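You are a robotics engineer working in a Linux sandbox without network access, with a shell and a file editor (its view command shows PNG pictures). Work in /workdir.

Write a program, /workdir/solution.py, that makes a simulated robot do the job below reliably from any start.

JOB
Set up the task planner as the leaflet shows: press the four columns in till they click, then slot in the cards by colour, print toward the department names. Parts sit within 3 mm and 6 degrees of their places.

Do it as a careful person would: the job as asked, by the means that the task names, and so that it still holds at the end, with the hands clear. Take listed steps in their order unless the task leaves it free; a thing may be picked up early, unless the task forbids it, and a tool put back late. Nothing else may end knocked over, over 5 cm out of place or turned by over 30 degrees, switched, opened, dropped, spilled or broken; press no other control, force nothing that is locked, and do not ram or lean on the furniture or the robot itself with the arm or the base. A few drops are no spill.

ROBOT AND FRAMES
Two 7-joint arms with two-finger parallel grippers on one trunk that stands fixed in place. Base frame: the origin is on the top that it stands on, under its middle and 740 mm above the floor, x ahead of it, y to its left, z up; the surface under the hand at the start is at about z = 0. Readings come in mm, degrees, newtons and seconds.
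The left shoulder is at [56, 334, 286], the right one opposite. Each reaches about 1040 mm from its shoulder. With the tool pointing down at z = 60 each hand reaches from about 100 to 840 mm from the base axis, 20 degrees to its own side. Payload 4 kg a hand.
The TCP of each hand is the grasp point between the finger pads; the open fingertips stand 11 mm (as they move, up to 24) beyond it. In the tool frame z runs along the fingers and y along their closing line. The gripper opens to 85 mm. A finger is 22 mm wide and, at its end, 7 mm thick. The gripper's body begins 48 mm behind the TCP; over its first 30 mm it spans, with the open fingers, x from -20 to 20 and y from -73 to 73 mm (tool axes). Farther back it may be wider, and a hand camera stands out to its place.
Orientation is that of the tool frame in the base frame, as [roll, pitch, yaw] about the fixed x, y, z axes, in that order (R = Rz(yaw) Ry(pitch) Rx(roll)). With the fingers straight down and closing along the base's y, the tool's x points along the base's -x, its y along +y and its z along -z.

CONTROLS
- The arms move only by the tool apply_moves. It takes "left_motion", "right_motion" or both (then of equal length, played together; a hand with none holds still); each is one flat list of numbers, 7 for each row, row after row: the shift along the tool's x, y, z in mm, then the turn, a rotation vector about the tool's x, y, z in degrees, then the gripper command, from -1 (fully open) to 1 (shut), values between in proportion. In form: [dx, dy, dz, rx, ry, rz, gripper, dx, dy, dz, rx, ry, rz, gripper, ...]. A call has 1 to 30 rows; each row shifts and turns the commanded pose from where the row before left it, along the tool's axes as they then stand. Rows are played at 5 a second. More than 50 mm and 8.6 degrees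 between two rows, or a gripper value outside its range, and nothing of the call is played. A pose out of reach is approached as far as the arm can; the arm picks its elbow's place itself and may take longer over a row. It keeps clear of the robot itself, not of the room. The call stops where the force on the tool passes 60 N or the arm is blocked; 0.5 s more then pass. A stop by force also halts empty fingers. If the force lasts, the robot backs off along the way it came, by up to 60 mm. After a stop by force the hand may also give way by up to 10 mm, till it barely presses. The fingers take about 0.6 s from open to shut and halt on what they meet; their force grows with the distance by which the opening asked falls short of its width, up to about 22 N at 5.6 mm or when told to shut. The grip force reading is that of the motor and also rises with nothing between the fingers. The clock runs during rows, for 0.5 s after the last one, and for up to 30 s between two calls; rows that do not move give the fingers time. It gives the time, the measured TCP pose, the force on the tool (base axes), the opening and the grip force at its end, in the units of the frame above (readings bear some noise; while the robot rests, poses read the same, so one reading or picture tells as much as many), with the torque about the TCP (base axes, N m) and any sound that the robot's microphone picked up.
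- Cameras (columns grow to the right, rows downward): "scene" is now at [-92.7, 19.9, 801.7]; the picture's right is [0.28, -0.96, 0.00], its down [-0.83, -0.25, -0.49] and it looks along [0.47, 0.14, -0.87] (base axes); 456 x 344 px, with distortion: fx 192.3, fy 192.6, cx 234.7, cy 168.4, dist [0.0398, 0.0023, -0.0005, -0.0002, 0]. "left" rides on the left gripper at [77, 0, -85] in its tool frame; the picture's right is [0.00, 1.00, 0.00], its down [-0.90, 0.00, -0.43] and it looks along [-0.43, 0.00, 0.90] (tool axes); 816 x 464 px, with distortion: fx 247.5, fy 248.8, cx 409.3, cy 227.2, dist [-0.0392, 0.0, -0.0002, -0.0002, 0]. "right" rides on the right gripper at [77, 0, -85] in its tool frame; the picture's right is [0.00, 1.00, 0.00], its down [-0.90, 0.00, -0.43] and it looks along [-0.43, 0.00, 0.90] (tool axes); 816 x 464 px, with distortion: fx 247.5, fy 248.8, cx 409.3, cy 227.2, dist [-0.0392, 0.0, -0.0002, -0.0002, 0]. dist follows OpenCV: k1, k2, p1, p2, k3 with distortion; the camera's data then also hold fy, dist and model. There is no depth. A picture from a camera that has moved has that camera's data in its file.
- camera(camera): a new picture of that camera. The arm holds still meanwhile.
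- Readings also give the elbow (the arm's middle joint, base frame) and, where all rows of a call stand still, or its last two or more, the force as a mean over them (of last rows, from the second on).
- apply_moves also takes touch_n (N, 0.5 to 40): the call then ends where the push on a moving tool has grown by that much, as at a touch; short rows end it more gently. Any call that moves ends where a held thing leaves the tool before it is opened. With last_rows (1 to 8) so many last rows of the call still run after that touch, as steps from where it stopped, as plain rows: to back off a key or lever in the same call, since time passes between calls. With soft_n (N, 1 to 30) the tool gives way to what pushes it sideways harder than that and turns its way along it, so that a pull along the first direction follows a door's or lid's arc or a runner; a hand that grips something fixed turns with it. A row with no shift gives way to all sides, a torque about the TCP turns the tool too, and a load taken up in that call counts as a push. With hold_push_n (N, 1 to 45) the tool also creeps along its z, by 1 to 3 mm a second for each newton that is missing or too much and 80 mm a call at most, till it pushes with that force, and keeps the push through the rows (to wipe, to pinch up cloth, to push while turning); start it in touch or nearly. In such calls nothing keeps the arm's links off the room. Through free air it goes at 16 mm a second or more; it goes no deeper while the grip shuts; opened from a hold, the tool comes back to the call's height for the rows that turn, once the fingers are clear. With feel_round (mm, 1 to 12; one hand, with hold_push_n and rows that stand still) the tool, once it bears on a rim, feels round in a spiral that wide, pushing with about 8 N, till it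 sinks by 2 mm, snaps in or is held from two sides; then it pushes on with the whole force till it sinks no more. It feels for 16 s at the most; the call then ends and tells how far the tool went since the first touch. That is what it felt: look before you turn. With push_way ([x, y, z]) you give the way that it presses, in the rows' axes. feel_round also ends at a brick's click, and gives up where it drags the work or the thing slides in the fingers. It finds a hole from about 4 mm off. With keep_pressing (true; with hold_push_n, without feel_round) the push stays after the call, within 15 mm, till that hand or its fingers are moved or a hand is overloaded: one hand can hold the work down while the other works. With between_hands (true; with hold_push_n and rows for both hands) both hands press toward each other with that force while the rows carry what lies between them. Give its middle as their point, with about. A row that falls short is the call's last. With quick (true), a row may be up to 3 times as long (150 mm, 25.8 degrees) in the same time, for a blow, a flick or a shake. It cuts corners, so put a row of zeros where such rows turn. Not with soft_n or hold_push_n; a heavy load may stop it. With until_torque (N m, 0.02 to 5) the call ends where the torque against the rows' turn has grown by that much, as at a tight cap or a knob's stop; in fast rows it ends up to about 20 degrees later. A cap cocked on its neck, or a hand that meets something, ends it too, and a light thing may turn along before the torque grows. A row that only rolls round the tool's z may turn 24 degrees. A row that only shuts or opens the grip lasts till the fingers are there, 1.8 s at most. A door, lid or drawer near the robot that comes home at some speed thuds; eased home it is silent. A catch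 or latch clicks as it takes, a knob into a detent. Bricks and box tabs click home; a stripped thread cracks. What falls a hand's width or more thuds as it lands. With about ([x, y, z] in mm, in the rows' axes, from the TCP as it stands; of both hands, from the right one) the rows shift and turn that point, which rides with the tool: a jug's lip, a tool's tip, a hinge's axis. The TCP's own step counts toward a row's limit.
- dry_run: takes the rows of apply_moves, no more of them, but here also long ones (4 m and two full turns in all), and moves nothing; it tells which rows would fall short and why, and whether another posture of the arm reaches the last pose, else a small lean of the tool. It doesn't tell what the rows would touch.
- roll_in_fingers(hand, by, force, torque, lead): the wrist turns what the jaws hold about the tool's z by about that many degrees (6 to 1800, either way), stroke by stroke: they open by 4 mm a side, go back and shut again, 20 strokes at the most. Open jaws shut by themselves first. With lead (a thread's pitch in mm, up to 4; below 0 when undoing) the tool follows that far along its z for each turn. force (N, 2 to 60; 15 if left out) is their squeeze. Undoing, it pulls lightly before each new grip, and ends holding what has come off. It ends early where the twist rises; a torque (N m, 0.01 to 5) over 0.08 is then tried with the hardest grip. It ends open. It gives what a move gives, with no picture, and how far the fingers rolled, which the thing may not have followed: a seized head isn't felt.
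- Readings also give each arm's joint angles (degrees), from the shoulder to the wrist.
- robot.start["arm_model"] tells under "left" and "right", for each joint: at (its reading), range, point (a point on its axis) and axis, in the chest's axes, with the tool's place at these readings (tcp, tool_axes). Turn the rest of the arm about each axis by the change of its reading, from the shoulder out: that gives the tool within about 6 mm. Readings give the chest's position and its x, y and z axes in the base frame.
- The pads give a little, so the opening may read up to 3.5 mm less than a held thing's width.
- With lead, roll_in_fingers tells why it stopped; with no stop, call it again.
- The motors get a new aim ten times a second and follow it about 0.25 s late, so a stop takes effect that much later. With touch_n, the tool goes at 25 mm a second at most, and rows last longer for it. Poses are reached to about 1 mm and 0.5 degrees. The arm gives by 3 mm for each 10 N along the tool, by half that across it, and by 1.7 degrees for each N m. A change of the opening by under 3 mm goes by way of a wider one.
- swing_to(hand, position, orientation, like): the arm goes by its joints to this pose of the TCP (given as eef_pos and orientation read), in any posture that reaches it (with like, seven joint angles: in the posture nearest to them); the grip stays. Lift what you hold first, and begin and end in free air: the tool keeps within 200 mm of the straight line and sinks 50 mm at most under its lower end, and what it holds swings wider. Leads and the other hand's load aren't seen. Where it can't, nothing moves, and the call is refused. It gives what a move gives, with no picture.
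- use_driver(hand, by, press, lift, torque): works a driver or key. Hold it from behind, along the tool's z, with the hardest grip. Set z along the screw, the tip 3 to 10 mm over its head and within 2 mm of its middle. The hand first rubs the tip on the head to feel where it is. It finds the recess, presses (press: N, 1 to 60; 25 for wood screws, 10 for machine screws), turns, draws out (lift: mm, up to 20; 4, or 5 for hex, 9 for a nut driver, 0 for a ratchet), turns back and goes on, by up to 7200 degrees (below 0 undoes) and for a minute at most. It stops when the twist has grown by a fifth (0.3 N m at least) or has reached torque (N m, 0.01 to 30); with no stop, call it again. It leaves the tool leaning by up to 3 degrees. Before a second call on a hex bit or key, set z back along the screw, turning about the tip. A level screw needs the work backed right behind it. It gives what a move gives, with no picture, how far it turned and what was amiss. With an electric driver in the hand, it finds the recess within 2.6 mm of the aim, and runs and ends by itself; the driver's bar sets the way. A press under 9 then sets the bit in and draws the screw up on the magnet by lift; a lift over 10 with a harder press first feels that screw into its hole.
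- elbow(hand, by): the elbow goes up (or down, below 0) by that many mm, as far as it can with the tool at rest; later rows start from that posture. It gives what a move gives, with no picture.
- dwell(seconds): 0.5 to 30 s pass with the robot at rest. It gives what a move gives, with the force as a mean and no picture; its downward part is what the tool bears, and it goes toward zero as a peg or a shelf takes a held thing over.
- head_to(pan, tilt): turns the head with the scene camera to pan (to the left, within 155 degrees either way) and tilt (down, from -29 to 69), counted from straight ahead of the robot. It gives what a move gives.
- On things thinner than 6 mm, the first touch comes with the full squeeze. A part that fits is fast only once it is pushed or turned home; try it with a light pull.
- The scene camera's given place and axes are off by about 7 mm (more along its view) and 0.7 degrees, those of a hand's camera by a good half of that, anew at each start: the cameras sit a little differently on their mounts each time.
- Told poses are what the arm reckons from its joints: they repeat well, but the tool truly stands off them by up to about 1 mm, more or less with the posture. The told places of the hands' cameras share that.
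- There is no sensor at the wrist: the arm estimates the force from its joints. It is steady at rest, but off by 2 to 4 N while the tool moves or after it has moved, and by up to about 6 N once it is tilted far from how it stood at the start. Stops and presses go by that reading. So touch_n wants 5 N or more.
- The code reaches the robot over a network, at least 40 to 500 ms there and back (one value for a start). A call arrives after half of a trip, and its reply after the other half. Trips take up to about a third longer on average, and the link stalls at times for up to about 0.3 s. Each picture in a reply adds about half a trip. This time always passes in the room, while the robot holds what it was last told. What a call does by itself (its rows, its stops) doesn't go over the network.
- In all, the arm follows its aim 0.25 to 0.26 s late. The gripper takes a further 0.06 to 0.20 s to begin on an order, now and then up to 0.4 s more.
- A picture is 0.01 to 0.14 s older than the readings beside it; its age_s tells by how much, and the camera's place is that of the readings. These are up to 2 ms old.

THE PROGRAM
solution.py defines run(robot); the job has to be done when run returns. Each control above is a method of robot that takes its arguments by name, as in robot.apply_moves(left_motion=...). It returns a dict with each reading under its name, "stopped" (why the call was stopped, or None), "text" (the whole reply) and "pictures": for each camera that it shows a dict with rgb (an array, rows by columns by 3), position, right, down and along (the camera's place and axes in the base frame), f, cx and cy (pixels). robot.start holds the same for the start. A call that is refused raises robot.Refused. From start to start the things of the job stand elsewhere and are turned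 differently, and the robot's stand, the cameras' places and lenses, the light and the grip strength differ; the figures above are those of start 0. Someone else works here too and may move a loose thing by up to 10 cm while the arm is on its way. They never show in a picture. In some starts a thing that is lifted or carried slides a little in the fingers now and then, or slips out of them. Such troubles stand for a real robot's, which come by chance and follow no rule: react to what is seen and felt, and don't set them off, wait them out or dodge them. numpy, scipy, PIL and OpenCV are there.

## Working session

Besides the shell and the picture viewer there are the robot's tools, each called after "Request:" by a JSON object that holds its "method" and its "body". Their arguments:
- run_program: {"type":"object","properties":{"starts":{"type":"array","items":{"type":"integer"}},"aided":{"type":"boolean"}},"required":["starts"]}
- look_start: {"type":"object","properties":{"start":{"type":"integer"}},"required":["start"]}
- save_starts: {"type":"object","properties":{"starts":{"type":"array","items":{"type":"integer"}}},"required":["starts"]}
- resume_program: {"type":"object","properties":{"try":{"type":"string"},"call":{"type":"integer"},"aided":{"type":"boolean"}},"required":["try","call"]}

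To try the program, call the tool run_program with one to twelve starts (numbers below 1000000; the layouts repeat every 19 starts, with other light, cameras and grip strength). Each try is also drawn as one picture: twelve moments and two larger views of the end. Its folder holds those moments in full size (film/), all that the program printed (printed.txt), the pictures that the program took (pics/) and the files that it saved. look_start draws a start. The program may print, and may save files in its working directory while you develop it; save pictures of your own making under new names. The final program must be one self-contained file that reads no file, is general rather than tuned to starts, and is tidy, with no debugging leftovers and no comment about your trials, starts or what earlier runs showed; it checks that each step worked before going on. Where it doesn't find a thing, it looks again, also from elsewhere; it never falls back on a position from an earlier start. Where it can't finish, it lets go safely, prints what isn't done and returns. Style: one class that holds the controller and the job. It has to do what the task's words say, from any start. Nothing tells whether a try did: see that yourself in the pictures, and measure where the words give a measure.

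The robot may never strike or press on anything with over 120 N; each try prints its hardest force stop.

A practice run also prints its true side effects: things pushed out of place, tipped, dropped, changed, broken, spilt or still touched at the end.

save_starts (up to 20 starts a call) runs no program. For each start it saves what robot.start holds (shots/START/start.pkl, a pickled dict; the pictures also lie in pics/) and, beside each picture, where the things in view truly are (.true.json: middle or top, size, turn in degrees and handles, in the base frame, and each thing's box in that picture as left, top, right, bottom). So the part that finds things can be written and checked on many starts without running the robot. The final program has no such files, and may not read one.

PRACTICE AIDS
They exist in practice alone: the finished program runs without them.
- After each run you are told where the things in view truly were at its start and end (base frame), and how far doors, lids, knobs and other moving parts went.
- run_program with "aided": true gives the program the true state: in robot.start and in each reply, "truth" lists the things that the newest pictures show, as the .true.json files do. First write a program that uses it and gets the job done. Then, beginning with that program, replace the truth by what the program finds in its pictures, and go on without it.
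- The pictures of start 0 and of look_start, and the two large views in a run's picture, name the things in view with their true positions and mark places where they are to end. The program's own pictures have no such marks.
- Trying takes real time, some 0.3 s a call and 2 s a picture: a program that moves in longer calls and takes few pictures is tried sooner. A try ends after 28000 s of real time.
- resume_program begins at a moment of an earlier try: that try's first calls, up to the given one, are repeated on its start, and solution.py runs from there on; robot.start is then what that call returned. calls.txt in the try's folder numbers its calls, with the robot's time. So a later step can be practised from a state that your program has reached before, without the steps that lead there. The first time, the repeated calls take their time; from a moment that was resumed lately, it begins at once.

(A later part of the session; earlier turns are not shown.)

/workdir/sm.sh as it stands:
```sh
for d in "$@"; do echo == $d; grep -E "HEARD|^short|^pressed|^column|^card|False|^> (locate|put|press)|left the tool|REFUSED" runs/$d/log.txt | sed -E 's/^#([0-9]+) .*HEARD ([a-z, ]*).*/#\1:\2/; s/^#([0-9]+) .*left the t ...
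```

Request:
{"method": "run_program", "body": {"starts": [110,111,112,113,114,115,116,117,118,124]}}

```text
start 110: the program ran to its end; ended at 1000 s after 547 calls; force stops 0; side effects: none; picture: runs/027_start110/film.png
truly, at the start (base frame, mm): planner base middle [238.0, 161.0, 8.0], turned -95.0 degrees; red planner card middle [265.0, -125.0, 36.0], turned -90.0 degrees; yellow planner card middle [199.0, -195.0, 36.0], turned -90.0 degrees; blue planner card middle [331.0, -55.0, 36.0], turned -90.0 degrees; green planner card middle [232.0, -195.0, 36.0], turned -90.0 degrees; red planner card middle [199.0, -55.0, 36.0], turned -90.0 degrees; red planner card middle [298.0, -125.0, 36.0], turned -90.0 degrees; green planner card middle [331.0, -195.0, 36.0], turned -90.0 degrees; yellow planner card middle [232.0, -55.0, 36.0], turned -90.0 degrees; yellow planner card middle [265.0, -195.0, 36.0], turned -90.0 degrees; blue planner card middle [199.0, -125.0, 36.0], turned -90.0 degrees; green planner card middle [331.0, -125.0, 36.0], turned -90.0 degrees; green planner card middle [265.0, -55.0, 36.0], turned -90.0 degrees; blue planner card middle [298.0, -195.0, 36.0], turned -90.0 degrees; yellow planner card middle [232.0, -125.0, 36.0], turned -90.0 degrees; red planner card middle [298.0, -55.0, 36.0], turned -90.0 degrees
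truly, at the end (base frame, mm): planner base middle [238.0, 161.0, 8.0], turned -95.0 degrees; red planner card middle [268.0, 195.0, 72.0], turned -94.0 degrees; yellow planner card middle [256.0, 52.0, 72.0], turned -95.0 degrees; blue planner card middle [217.0, 271.0, 44.0], turned -95.0 degrees; green planner card middle [234.0, 125.0, 58.0], turned -94.0 degrees; red planner card middle [303.0, 265.0, 86.0], turned -95.0 degrees; red planner card middle [274.0, 267.0, 72.0], turned -95.0 degrees; green planner card middle [262.0, 124.0, 72.0], turned -94.0 degrees; yellow planner card middle [246.0, 269.0, 58.0], turned -94.0 degrees; yellow planner card middle [205.0, 127.0, 44.0], turned -95.0 degrees; blue planner card middle [292.0, 120.0, 86.0], turned -95.0 degrees; green planner card middle [286.0, 49.0, 86.0], turned -95.0 degrees; green planner card middle [228.0, 54.0, 58.0], turned -96.0 degrees; blue planner card middle [240.0, 197.0, 58.0], turned -95.0 degrees; yellow planner card middle [297.0, 192.0, 86.0], turned -94.0 degrees; red planner card middle [199.0, 56.0, 44.0], turned -94.0 degrees
The planner is set up.
real 1139 cpu 56 MB 288 sim 1000.4 calls 547 {'snap': 5, 'pop': 1, 'left the tool': 1, 'pick False': 1, 'short': 20, 'locate_': 1, 'press_at': 5}

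start 111: the program ran to its end; ended at 1032 s after 535 calls; force stops 0; side effects: none; picture: runs/027_start111/film.png
truly, at the start (base frame, mm): planner base middle [331.0, 114.0, 8.0], turned -8.0 degrees; red planner card middle [299.0, -176.0, 36.0], turned -88.0 degrees; yellow planner card middle [235.0, -248.0, 36.0], turned -88.0 degrees; blue planner card middle [363.0, -105.0, 36.0], turned -88.0 degrees; green planner card middle [268.0, -247.0, 36.0], turned -88.0 degrees; red planner card middle [231.0, -108.0, 36.0], turned -88.0 degrees; red planner card middle [332.0, -175.0, 36.0], turned -88.0 degrees; green planner card middle [367.0, -244.0, 36.0], turned -88.0 degrees; yellow planner card middle [264.0, -107.0, 36.0], turned -88.0 degrees; yellow planner card middle [301.0, -246.0, 36.0], turned -88.0 degrees; blue planner card middle [233.0, -178.0, 36.0], turned -88.0 degrees; green planner card middle [365.0, -175.0, 36.0], turned -88.0 degrees; green planner card middle [297.0, -106.0, 36.0], turned -88.0 degrees; blue planner card middle [334.0, -245.0, 36.0], turned -88.0 degrees; yellow planner card middle [266.0, -177.0, 36.0], turned -88.0 degrees; red planner card middle [330.0, -105.0, 36.0], turned -88.0 degrees
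truly, at the end (base frame, mm): planner base middle [331.0, 114.0, 8.0], turned -8.0 degrees; red planner card middle [298.0, 146.0, 72.0], turned -7.0 degrees; yellow planner card middle [223.0, 127.0, 58.0], turned -8.0 degrees; blue planner card middle [294.0, 117.0, 58.0], turned -7.0 degrees; red planner card middle [434.0, 70.0, 44.0], turned -8.0 degrees; red planner card middle [231.0, 184.0, 86.0], turned -7.0 degrees; green planner card middle [370.0, 136.0, 72.0], turned -7.0 degrees; yellow planner card middle [442.0, 127.0, 72.0], turned -8.0 degrees; blue planner card middle [219.0, 98.0, 44.0], turned -7.0 degrees; green planner card middle [445.0, 156.0, 86.0], turned -7.0 degrees; green planner card middle [437.0, 98.0, 58.0], turned -7.0 degrees; blue planner card middle [373.0, 166.0, 86.0], turned -7.0 degrees; yellow planner card middle [302.0, 175.0, 86.0], turned -7.0 degrees; red planner card middle [227.0, 155.0, 72.0], turned -8.0 degrees; slotted column middle [439.0, 113.0, 50.0], turned -7.0 degrees; slotted column middle [297.0, 132.0, 50.0], turned -7.0 degrees
The planner is set up.
real 1157 cpu 46 MB 288 sim 1032.2 calls 535 {'snap': 6, 'pop': 2, 'short': 19, 'locate_': 1, 'press_at': 6}

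start 112: the program ran to its end; ended at 1096 s after 546 calls; force stops 0; side effects: none; picture: runs/027_start112/film.png
truly, at the start (base frame, mm): planner base middle [273.0, 115.0, 8.0], turned 160.0 degrees; red planner card middle [302.0, -176.0, 36.0], turned -84.0 degrees; yellow planner card middle [244.0, -253.0, 36.0], turned -84.0 degrees; blue planner card middle [360.0, -99.0, 36.0], turned -84.0 degrees; green planner card middle [277.0, -249.0, 36.0], turned -84.0 degrees; red planner card middle [229.0, -114.0, 36.0], turned -84.0 degrees; red planner card middle [335.0, -172.0, 36.0], turned -84.0 degrees; green planner card middle [376.0, -238.0, 36.0], turned -84.0 degrees; yellow planner card middle [262.0, -110.0, 36.0], turned -84.0 degrees; yellow planner card middle [310.0, -246.0, 36.0], turned -84.0 degrees; blue planner card middle [237.0, -183.0, 36.0], turned -84.0 degrees; green planner card middle [368.0, -169.0, 36.0], turned -84.0 degrees; green planner card middle [295.0, -106.0, 36.0], turned -84.0 degrees; blue planner card middle [343.0, -242.0, 36.0], turned -84.0 degrees; yellow planner card middle [270.0, -180.0, 36.0], turned -84.0 degrees; red planner card middle [328.0, -103.0, 36.0], turned -84.0 degrees
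truly, at the end (base frame, mm): planner base middle [273.0, 115.0, 8.0], turned 160.0 degrees; red planner card middle [181.0, 179.0, 44.0], turned 160.0 degrees; yellow planner card middle [249.0, 155.0, 44.0], turned 160.0 degrees; blue planner card middle [307.0, 103.0, 58.0], turned 161.0 degrees; green planner card middle [229.0, 100.0, 72.0], turned 161.0 degrees; red planner card middle [297.0, 76.0, 72.0], turned 160.0 degrees; green planner card middle [152.0, 97.0, 86.0], turned 160.0 degrees; yellow planner card middle [287.0, 48.0, 86.0], turned 161.0 degrees; yellow planner card middle [161.0, 124.0, 72.0], turned 161.0 degrees; blue planner card middle [219.0, 72.0, 86.0], turned 160.0 degrees; green planner card middle [171.0, 151.0, 58.0], turned 160.0 degrees; green planner card middle [239.0, 128.0, 58.0], turned 160.0 degrees; slotted column middle [302.0, 90.0, 50.0], turned 160.0 degrees; slotted column middle [234.0, 114.0, 50.0], turned 160.0 degrees; slotted column middle [166.0, 138.0, 50.0], turned 160.0 degrees; slotted column middle [370.0, 65.0, 50.0], turned 161.0 degrees
The planner is set up.
real 1221 cpu 54 MB 288 sim 1096.1 calls 546 {'snap': 6, 'pop': 2, 'short': 19, 'locate_': 1, 'press_at': 6}

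start 113: the program ran to its end; ended at 975 s after 521 calls; force stops 0; side effects: none; picture: runs/027_start113/film.png
truly, at the start (base frame, mm): planner base middle [378.0, 128.0, 8.0], turned -90.0 degrees; red planner card middle [305.0, -160.0, 36.0], turned -91.0 degrees; yellow planner card middle [238.0, -229.0, 36.0], turned -91.0 degrees; blue planner card middle [372.0, -90.0, 36.0], turned -91.0 degrees; green planner card middle [271.0, -229.0, 36.0], turned -91.0 degrees; red planner card middle [240.0, -89.0, 36.0], turned -91.0 degrees; red planner card middle [338.0, -160.0, 36.0], turned -91.0 degrees; green planner card middle [370.0, -230.0, 36.0], turned -91.0 degrees; yellow planner card middle [273.0, -89.0, 36.0], turned -91.0 degrees; yellow planner card middle [304.0, -230.0, 36.0], turned -91.0 degrees; blue planner card middle [239.0, -159.0, 36.0], turned -91.0 degrees; green planner card middle [371.0, -160.0, 36.0], turned -91.0 degrees; green planner card middle [306.0, -90.0, 36.0], turned -91.0 degrees; blue planner card middle [337.0, -230.0, 36.0], turned -91.0 degrees; yellow planner card middle [272.0, -159.0, 36.0], turned -91.0 degrees; red planner card middle [339.0, -90.0, 36.0], turned -91.0 degrees
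truly, at the end (base frame, mm): planner base middle [378.0, 127.0, 8.0], turned -90.0 degrees; red planner card middle [407.0, 164.0, 72.0], turned -90.0 degrees; yellow planner card middle [377.0, 236.0, 58.0], turned -90.0 degrees; blue planner card middle [378.0, 164.0, 58.0], turned -90.0 degrees; green planner card middle [377.0, 91.0, 58.0], turned -90.0 degrees; red planner card middle [436.0, 235.0, 86.0], turned -90.0 degrees; red planner card middle [407.0, 235.0, 72.0], turned -90.0 degrees; green planner card middle [436.0, 19.0, 86.0], turned -90.0 degrees; yellow planner card middle [406.0, 20.0, 72.0], turned -90.0 degrees; yellow planner card middle [435.0, 163.0, 86.0], turned -90.0 degrees; blue planner card middle [435.0, 91.0, 86.0], turned -90.0 degrees; green planner card middle [406.0, 91.0, 72.0], turned -90.0 degrees; green planner card middle [377.0, 19.0, 58.0], turned -90.0 degrees; blue planner card middle [349.0, 236.0, 44.0], turned -90.0 degrees; yellow planner card middle [348.0, 92.0, 44.0], turned -90.0 degrees; red planner card middle [348.0, 20.0, 44.0], turned -90.0 degrees
The planner is set up.
real 1103 cpu 44 MB 288 sim 974.6 calls 521 {'snap': 4, 'short': 19, 'locate_': 1, 'press_at': 4}

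start 114: the program ran to its end; ended at 1186 s after 537 calls; force stops 0; side effects: none; picture: runs/027_start114/film.png
truly, at the start (base frame, mm): planner base middle [286.0, 140.0, 8.0], turned 170.0 degrees; red planner card middle [296.0, -152.0, 36.0], turned -96.0 degrees; yellow planner card middle [224.0, -215.0, 36.0], turned -96.0 degrees; blue planner card middle [369.0, -88.0, 36.0], turned -96.0 degrees; green planner card middle [257.0, -218.0, 36.0], turned -96.0 degrees; red planner card middle [238.0, -75.0, 36.0], turned -96.0 degrees; red planner card middle [329.0, -155.0, 36.0], turned -96.0 degrees; green planner card middle [355.0, -228.0, 36.0], turned -96.0 degrees; yellow planner card middle [270.0, -79.0, 36.0], turned -96.0 degrees; yellow planner card middle [289.0, -221.0, 36.0], turned -96.0 degrees; blue planner card middle [231.0, -145.0, 36.0], turned -96.0 degrees; green planner card middle [362.0, -158.0, 36.0], turned -96.0 degrees; green planner card middle [303.0, -82.0, 36.0], turned -96.0 degrees; blue planner card middle [322.0, -224.0, 36.0], turned -96.0 degrees; yellow planner card middle [263.0, -148.0, 36.0], turned -96.0 degrees; red planner card middle [336.0, -85.0, 36.0], turned -96.0 degrees
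truly, at the end (base frame, mm): planner base middle [286.0, 140.0, 8.0], turned 170.0 degrees; red planner card middle [382.0, 64.0, 86.0], turned 170.0 degrees; yellow planner card middle [257.0, 175.0, 44.0], turned 168.0 degrees; blue planner card middle [322.0, 134.0, 58.0], turned 170.0 degrees; green planner card middle [170.0, 104.0, 86.0], turned 170.0 degrees; red planner card middle [388.0, 93.0, 72.0], turned 170.0 degrees; red planner card middle [317.0, 106.0, 72.0], turned 170.0 degrees; green planner card middle [245.0, 119.0, 72.0], turned 170.0 degrees; yellow planner card middle [393.0, 121.0, 58.0], turned 170.0 degrees; yellow planner card middle [175.0, 132.0, 72.0], turned 170.0 degrees; blue planner card middle [241.0, 90.0, 86.0], turned 170.0 degrees; green planner card middle [251.0, 147.0, 58.0], turned 170.0 degrees; green planner card middle [181.0, 160.0, 58.0], turned 170.0 degrees; blue planner card middle [398.0, 150.0, 44.0], turned 170.0 degrees; yellow planner card middle [311.0, 77.0, 86.0], turned 170.0 degrees; red planner card middle [186.0, 189.0, 44.0], turned 170.0 degrees
The planner is set up.
real 1311 cpu 55 MB 288 sim 1185.6 calls 537 {'snap': 6, 'pop': 2, 'short': 19, 'locate_': 1, 'press_at': 6}

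start 115: the program ran to its end; ended at 1048 s after 527 calls; force stops 0; side effects: none; picture: runs/027_start115/film.png
truly, at the start (base frame, mm): planner base middle [336.0, 153.0, 8.0], turned -180.0 degrees; red planner card middle [301.0, -166.0, 36.0], turned -98.0 degrees; yellow planner card middle [226.0, -226.0, 36.0], turned -98.0 degrees; blue planner card middle [376.0, -106.0, 36.0], turned -98.0 degrees; green planner card middle [258.0, -230.0, 36.0], turned -98.0 degrees; red planner card middle [246.0, -87.0, 36.0], turned -98.0 degrees; red planner card middle [334.0, -171.0, 36.0], turned -98.0 degrees; green planner card middle [356.0, -245.0, 36.0], turned -98.0 degrees; yellow planner card middle [279.0, -92.0, 36.0], turned -98.0 degrees; yellow planner card middle [291.0, -235.0, 36.0], turned -98.0 degrees; blue planner card middle [236.0, -156.0, 36.0], turned -98.0 degrees; green planner card middle [366.0, -175.0, 36.0], turned -98.0 degrees; green planner card middle [311.0, -97.0, 36.0], turned -98.0 degrees; blue planner card middle [324.0, -240.0, 36.0], turned -98.0 degrees; yellow planner card middle [268.0, -161.0, 36.0], turned -98.0 degrees; red planner card middle [344.0, -101.0, 36.0], turned -98.0 degrees
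truly, at the end (base frame, mm): planner base middle [336.0, 153.0, 8.0], turned -180.0 degrees; red planner card middle [444.0, 126.0, 72.0], turned -180.0 degrees; yellow planner card middle [373.0, 96.0, 86.0], turned -180.0 degrees; green planner card middle [300.0, 125.0, 72.0], turned -179.0 degrees; red planner card middle [372.0, 126.0, 72.0], turned -179.0 degrees; green planner card middle [228.0, 153.0, 58.0], turned -180.0 degrees; yellow planner card middle [299.0, 183.0, 44.0], turned -180.0 degrees; blue planner card middle [372.0, 155.0, 58.0], turned -180.0 degrees; green planner card middle [300.0, 154.0, 58.0], turned -180.0 degrees; green planner card middle [228.0, 95.0, 86.0], turned -180.0 degrees; blue planner card middle [300.0, 96.0, 86.0], turned -179.0 degrees; yellow planner card middle [228.0, 124.0, 72.0], turned -180.0 degrees; red planner card middle [228.0, 182.0, 44.0], turned -180.0 degrees; slotted column middle [444.0, 140.0, 50.0], turned -180.0 degrees; slotted column middle [300.0, 139.0, 50.0], turned -180.0 degrees; slotted column middle [228.0, 139.0, 50.0], turned -180.0 degrees
The planner is set up.
real 1163 cpu 49 MB 288 sim 1048.3 calls 527 {'snap': 5, 'pop': 1, 'short': 19, 'locate_': 1, 'press_at': 5}

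start 116: the program ran to its end; ended at 1035 s after 529 calls; force stops 0; side effects: none; picture: runs/027_start116/film.png
truly, at the start (base frame, mm): planner base middle [309.0, 110.0, 8.0], turned -161.0 degrees; red planner card middle [300.0, -195.0, 36.0], turned -91.0 degrees; yellow planner card middle [232.0, -264.0, 36.0], turned -91.0 degrees; blue planner card middle [367.0, -126.0, 36.0], turned -91.0 degrees; green planner card middle [265.0, -264.0, 36.0], turned -91.0 degrees; red planner card middle [235.0, -124.0, 36.0], turned -91.0 degrees; red planner card middle [333.0, -196.0, 36.0], turned -91.0 degrees; green planner card middle [364.0, -266.0, 36.0], turned -91.0 degrees; yellow planner card middle [268.0, -124.0, 36.0], turned -91.0 degrees; yellow planner card middle [298.0, -265.0, 36.0], turned -91.0 degrees; blue planner card middle [234.0, -194.0, 36.0], turned -91.0 degrees; green planner card middle [366.0, -196.0, 36.0], turned -91.0 degrees; green planner card middle [301.0, -125.0, 36.0], turned -91.0 degrees; blue planner card middle [331.0, -266.0, 36.0], turned -91.0 degrees; yellow planner card middle [267.0, -194.0, 36.0], turned -91.0 degrees; red planner card middle [334.0, -126.0, 36.0], turned -91.0 degrees
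truly, at the end (base frame, mm): planner base middle [309.0, 110.0, 8.0], turned -161.0 degrees; blue planner card middle [293.0, 45.0, 86.0], turned -161.0 degrees; green planner card middle [284.0, 72.0, 72.0], turned -161.0 degrees; yellow planner card middle [216.0, 49.0, 72.0], turned -161.0 degrees; blue planner card middle [402.0, 173.0, 44.0], turned -161.0 degrees; green planner card middle [225.0, 22.0, 86.0], turned -161.0 degrees; green planner card middle [206.0, 76.0, 58.0], turned -161.0 degrees; yellow planner card middle [362.0, 68.0, 86.0], turned -161.0 degrees; red planner card middle [197.0, 104.0, 44.0], turned -161.0 degrees; slotted column middle [348.0, 109.0, 50.0], turned -161.0 degrees; slotted column middle [279.0, 86.0, 50.0], turned -161.0 degrees; slotted column middle [416.0, 132.0, 50.0], turned -161.0 degrees; slotted column middle [211.0, 63.0, 50.0], turned -161.0 degrees; yellow plug middle [244.0, -536.0, 6.0], turned 0.0 degrees; red plug middle [205.0, -518.0, 6.0], turned 0.0 degrees; card holder middle [300.0, -195.0, 21.0], turned -91.0 degrees
The planner is set up.
real 1167 cpu 46 MB 288 sim 1034.7 calls 529 {'snap': 5, 'pop': 1, 'short': 20, 'locate_': 1, 'press_at': 5}

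start 117: the program ran to its end; ended at 1038 s after 547 calls; force stops 0; side effects: none; picture: runs/027_start117/film.png
truly, at the start (base frame, mm): planner base middle [310.0, 167.0, 8.0], turned -89.0 degrees; red planner card middle [256.0, -131.0, 36.0], turned -94.0 degrees; yellow planner card middle [185.0, -196.0, 36.0], turned -94.0 degrees; blue planner card middle [327.0, -66.0, 36.0], turned -94.0 degrees; green planner card middle [218.0, -199.0, 36.0], turned -94.0 degrees; red planner card middle [195.0, -57.0, 36.0], turned -94.0 degrees; red planner card middle [289.0, -134.0, 36.0], turned -94.0 degrees; green planner card middle [317.0, -206.0, 36.0], turned -94.0 degrees; yellow planner card middle [228.0, -59.0, 36.0], turned -94.0 degrees; yellow planner card middle [251.0, -201.0, 36.0], turned -94.0 degrees; blue planner card middle [190.0, -127.0, 36.0], turned -94.0 degrees; green planner card middle [322.0, -136.0, 36.0], turned -94.0 degrees; green planner card middle [261.0, -62.0, 36.0], turned -94.0 degrees; blue planner card middle [284.0, -204.0, 36.0], turned -94.0 degrees; yellow planner card middle [223.0, -129.0, 36.0], turned -94.0 degrees; red planner card middle [294.0, -64.0, 36.0], turned -94.0 degrees
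truly, at the end (base frame, mm): planner base middle [310.0, 167.0, 8.0], turned -89.0 degrees; red planner card middle [337.0, 275.0, 72.0], turned -90.0 degrees; yellow planner card middle [280.0, 130.0, 44.0], turned -90.0 degrees; blue planner card middle [279.0, 274.0, 44.0], turned -90.0 degrees; green planner card middle [368.0, 59.0, 86.0], turned -90.0 degrees; red planner card middle [365.0, 275.0, 86.0], turned -90.0 degrees; red planner card middle [281.0, 58.0, 44.0], turned -89.0 degrees; green planner card middle [309.0, 131.0, 58.0], turned -90.0 degrees; yellow planner card middle [366.0, 203.0, 86.0], turned -88.0 degrees; yellow planner card middle [339.0, 58.0, 72.0], turned -90.0 degrees; blue planner card middle [309.0, 203.0, 58.0], turned -90.0 degrees; green planner card middle [338.0, 131.0, 72.0], turned -90.0 degrees; green planner card middle [310.0, 59.0, 58.0], turned -90.0 degrees; blue planner card middle [367.0, 131.0, 86.0], turned -89.0 degrees; yellow planner card middle [308.0, 274.0, 58.0], turned -89.0 degrees; red planner card middle [337.0, 203.0, 72.0], turned -89.0 degrees
The planner is set up.
real 1140 cpu 48 MB 288 sim 1038.4 calls 547 {'snap': 7, 'pop': 3, 'short': 19, 'locate_': 1, 'press_at': 7}

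start 118: the program ran to its end; ended at 1357 s after 569 calls; force stops 0; side effects: none; picture: runs/027_start118/film.png
truly, at the start (base frame, mm): planner base middle [210.0, 529.0, 8.0], turned -151.0 degrees; red planner card middle [306.0, 213.0, 36.0], turned -96.0 degrees; yellow planner card middle [232.0, 150.0, 36.0], turned -96.0 degrees; blue planner card middle [379.0, 275.0, 36.0], turned -96.0 degrees; green planner card middle [265.0, 147.0, 36.0], turned -96.0 degrees; red planner card middle [248.0, 289.0, 36.0], turned -96.0 degrees; red planner card middle [339.0, 209.0, 36.0], turned -96.0 degrees; green planner card middle [364.0, 136.0, 36.0], turned -96.0 degrees; yellow planner card middle [281.0, 286.0, 36.0], turned -96.0 degrees; yellow planner card middle [298.0, 143.0, 36.0], turned -96.0 degrees; blue planner card middle [240.0, 220.0, 36.0], turned -96.0 degrees; green planner card middle [371.0, 205.0, 36.0], turned -96.0 degrees; green planner card middle [313.0, 282.0, 36.0], turned -96.0 degrees; blue planner card middle [331.0, 139.0, 36.0], turned -96.0 degrees; yellow planner card middle [273.0, 216.0, 36.0], turned -96.0 degrees; red planner card middle [346.0, 279.0, 36.0], turned -96.0 degrees
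truly, at the end (base frame, mm): planner base middle [209.0, 529.0, 8.0], turned -151.0 degrees; blue planner card middle [205.0, 462.0, 86.0], turned -151.0 degrees; red planner card middle [100.0, 504.0, 44.0], turned -151.0 degrees; green planner card middle [141.0, 427.0, 86.0], turned -151.0 degrees; yellow planner card middle [128.0, 452.0, 72.0], turned -151.0 degrees; yellow planner card middle [164.0, 538.0, 44.0], turned -151.0 degrees; green planner card middle [191.0, 487.0, 72.0], turned -151.0 degrees; green planner card middle [114.0, 478.0, 58.0], turned -151.0 degrees; slotted column middle [184.0, 500.0, 50.0], turned -151.0 degrees; slotted column middle [311.0, 568.0, 50.0], turned -152.0 degrees; slotted column middle [121.0, 465.0, 50.0], turned -151.0 degrees; slotted column middle [248.0, 534.0, 50.0], turned -151.0 degrees; card holder middle [306.0, 213.0, 21.0], turned -96.0 degrees; column parts board middle [348.0, 806.0, 3.0], turned -90.0 degrees
The planner is set up.
real 1477 cpu 64 MB 288 sim 1356.7 calls 569 {'snap': 7, 'pop': 3, 'short': 21, 'locate_': 1, 'press_at': 7}

start 124: the program ran to its end; ended at 1064 s after 538 calls; force stops 0; side effects: none; picture: runs/027_start124/film.png
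truly, at the start (base frame, mm): planner base middle [320.0, 203.0, 8.0], turned -85.0 degrees; red planner card middle [265.0, -75.0, 36.0], turned -90.0 degrees; yellow planner card middle [199.0, -145.0, 36.0], turned -90.0 degrees; blue planner card middle [331.0, -5.0, 36.0], turned -90.0 degrees; green planner card middle [232.0, -145.0, 36.0], turned -90.0 degrees; red planner card middle [199.0, -5.0, 36.0], turned -90.0 degrees; red planner card middle [298.0, -75.0, 36.0], turned -90.0 degrees; green planner card middle [331.0, -145.0, 36.0], turned -90.0 degrees; yellow planner card middle [232.0, -5.0, 36.0], turned -90.0 degrees; yellow planner card middle [265.0, -145.0, 36.0], turned -90.0 degrees; blue planner card middle [199.0, -75.0, 36.0], turned -90.0 degrees; green planner card middle [331.0, -75.0, 36.0], turned -90.0 degrees; green planner card middle [265.0, -5.0, 36.0], turned -90.0 degrees; blue planner card middle [298.0, -145.0, 36.0], turned -90.0 degrees; yellow planner card middle [232.0, -75.0, 36.0], turned -90.0 degrees; red planner card middle [298.0, -5.0, 36.0], turned -90.0 degrees
truly, at the end (base frame, mm): planner base middle [320.0, 204.0, 8.0], turned -85.0 degrees; red planner card middle [338.0, 313.0, 72.0], turned -85.0 degrees; yellow planner card middle [373.0, 245.0, 86.0], turned -85.0 degrees; blue planner card middle [315.0, 239.0, 58.0], turned -85.0 degrees; green planner card middle [351.0, 171.0, 72.0], turned -85.0 degrees; red planner card middle [300.0, 93.0, 44.0], turned -85.0 degrees; red planner card middle [344.0, 242.0, 72.0], turned -85.0 degrees; green planner card middle [387.0, 101.0, 86.0], turned -85.0 degrees; yellow planner card middle [358.0, 98.0, 72.0], turned -85.0 degrees; yellow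 planner card middle [309.0, 311.0, 58.0], turned -85.0 degrees; blue planner card middle [280.0, 309.0, 44.0], turned -85.0 degrees; green planner card middle [329.0, 96.0, 58.0], turned -85.0 degrees; green planner card middle [322.0, 168.0, 58.0], turned -84.0 degrees; blue planner card middle [380.0, 174.0, 86.0], turned -85.0 degrees; yellow planner card middle [294.0, 165.0, 44.0], turned -85.0 degrees; red planner card middle [367.0, 316.0, 86.0], turned -84.0 degrees
The planner is set up.
real 1183 cpu 55 MB 288 sim 1063.7 calls 538 {'snap': 4, 'short': 21, 'locate_': 1, 'press_at': 4}
```

```bash
cd /workdir; ls runs | tail -10 | tr '\n' ' '; sh sm.sh 027_start118 027_start124 027_start110 | cut -c1-900; python3 - <<'E'
import cv2,numpy as np,glob,os
ims=[]
for s in (111,112,115,116,118):
    d=f'runs/027_start{s}'
    f=sorted(glob.glob(d+'/pics/*_left.png'),key=lambda f:int(os.path.basename(f).split('_')[0]))[-2]
    im=cv2.imread(f)[::-1,::-1]; im=(255*(im/255)**.7).astype(np.uint8)[60:,130:690].copy(); cv2.putText(im,str(s),(10,30),0,1,(0,0,255),2); ims.append(im)
ims.append(ims[0]*0)
cv2.imwrite('o.png',np.vstack([np.hstack(ims[:3]),np.hstack(ims[3:])]))
E
```

```text
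027_start110 027_start111 027_start112 027_start113 027_start114 027_start115 027_start116 027_start117 027_start118 027_start124 == 027_start118
locate_cards find_columns False [277.8 758.9 6.9 0.2 0.4 -89.4] [422.2 760. 6.1 0.4 0.3 -89.7] [257.9 872.9 6.4 0.4 -0.4 61.2] find_columns False [277.5 759. 6.2 -0.1 0.2 -89.4] [258. 873.2 5.9 0.2 -0.3 61.2] [422.4 759.8 5.7 0.3 -0.1 -89.8] find_columns False [277.5 759. 6.2 -0.1 0.2 -89.4] [257.9 872.8 6.4 0.3 -0.3 61.3] [422.4 759.8 5.7 0.3 -0.1 -89.8] | column 3 t35. #78:snap s1.2 | column 2 t20. #100:snap s0.2 #101:pop press_at #110:snap p-1.4T | column 1 #131:snap s-0.8 #132:pop press_at #141:snap p-1.7T | column  t-5. #162:snap s-0.8 #163:pop press_at #172:snap p-1.3T press_at p-1.4T press_at p-1.6T press_at p-1.9T press_at p-2.1T | c03 s18.0 p-1.6T | c13 t-5. s17.0 p-1.7T | c23 t10. s17.4 p-1.7T | c33 t25. s32.8 s36.0 s17.6 p-1.4T | c02 s17.5 p-0.9T | c12 s18.2 p-0.9T | c22 t10. s18.3 p-0.6T | c32 t35. s17.9 p-0.7T | c01 t-10. s18.3 p-1.5T | c11 s18.5 p-1.1T | c21 t5. s17.8 p-1.3
== 027_start124
locate_cards find_columns False [229.4 682.3 0.1 0.1 -0. 139.4] [346.8 499.9 5.6 -0. -0. 114.2] [178.3 455.9 5.7 -0.1 -0.1 -32.9] find_columns False [346.6 500. 5.9 0. -0.1 114.1] [229.4 682.3 0. 0.1 -0. 139.4] [178.3 455.9 5.7 -0.1 -0.1 -32.9] find_columns False [346.6 500. 5.9 0. -0.1 114.1] [229.4 682.3 0.1 0.1 -0. 139.4] [178.3 455.9 5.7 -0.1 -0.1 -32.9] find_columns False [346.6 500. 5.9 0. -0.1 114.1] [229.4 682.3 0.1 0.1 -0. 139.4] [178.3 455.9 5.7 -0.1 -0.1 -32.9] | column  t15. #81:snap s0.1 | column 1 #105:snap s-0.6 | column 2 #128:snap s-0.6 | column 3 #153:snap s-0.7 press_at p-1.4T press_at p-1.4T press_at p-1.5T press_at p-1.5T | c03 s17.4 p-0.7T | c13 s17.3 p-1.2T | c23 s18.5 p-0.9T | c33 s17.7 p-0.6T | c02 s17.2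 p-0.5T | c12 s18.7 p-1.0T | c22 s18.4 p-0.6T | c32 s18.0 p-0.5T | c01 s18.5 p-0.7T | c11 s17.6 p-0.5T | c21 s17.5 p-0.6T | c31 s17.7 p-0.6T | c0 t20. s28.1 s30.4
== 027_start110
locate_cards find_columns False [332.2 411.5 6. -0.3 1. -97.9] [175.8 569.6 5.9 0.1 0.1 175.6] [351.6 544.7 6.5 -0.2 -0.1 -82.3] find_columns False [332.2 411.5 6. -0.3 1. -97.9] [175.8 569.6 6. 0.1 0.1 175.6] [351.7 544.7 6.7 -0. -0.1 -82.4] | column  t40. s7.3 #80:snap s1.4 | column 1 t5. #103:snap s0.4 | column 2 #126:snap s0.5 #127:pop press_at #136:snap p-1.0T | column 3 t5. #156:snap s-1.2 press_at p-1.6T press_at p-1.6T press_at p-1.9T press_at p-1.7T | c03 s18.2 p-0.8T | c13 s17.8 p-1.2T | c23 s18.4 p-1.3T | c33 s17.8 p-1.6T | c02 t15. pick False #292:LOST s18.8 p-1.1T | c12 s19.1 p-1.0T | c22 s17.8 p-1.1T | c32 s18.9 p-0.7T | c01 t25. s18.2 p-1.2T | c11 t10. s17.4 p-1.5T | c21 s18.2 p-1.3T | c31 s17.2 p-1.3T | c0 t30. s18.7 p-1.5T | c2 t5. s17.7 p-1.4T | c3 s18.1 p-1.5T put_back 
```

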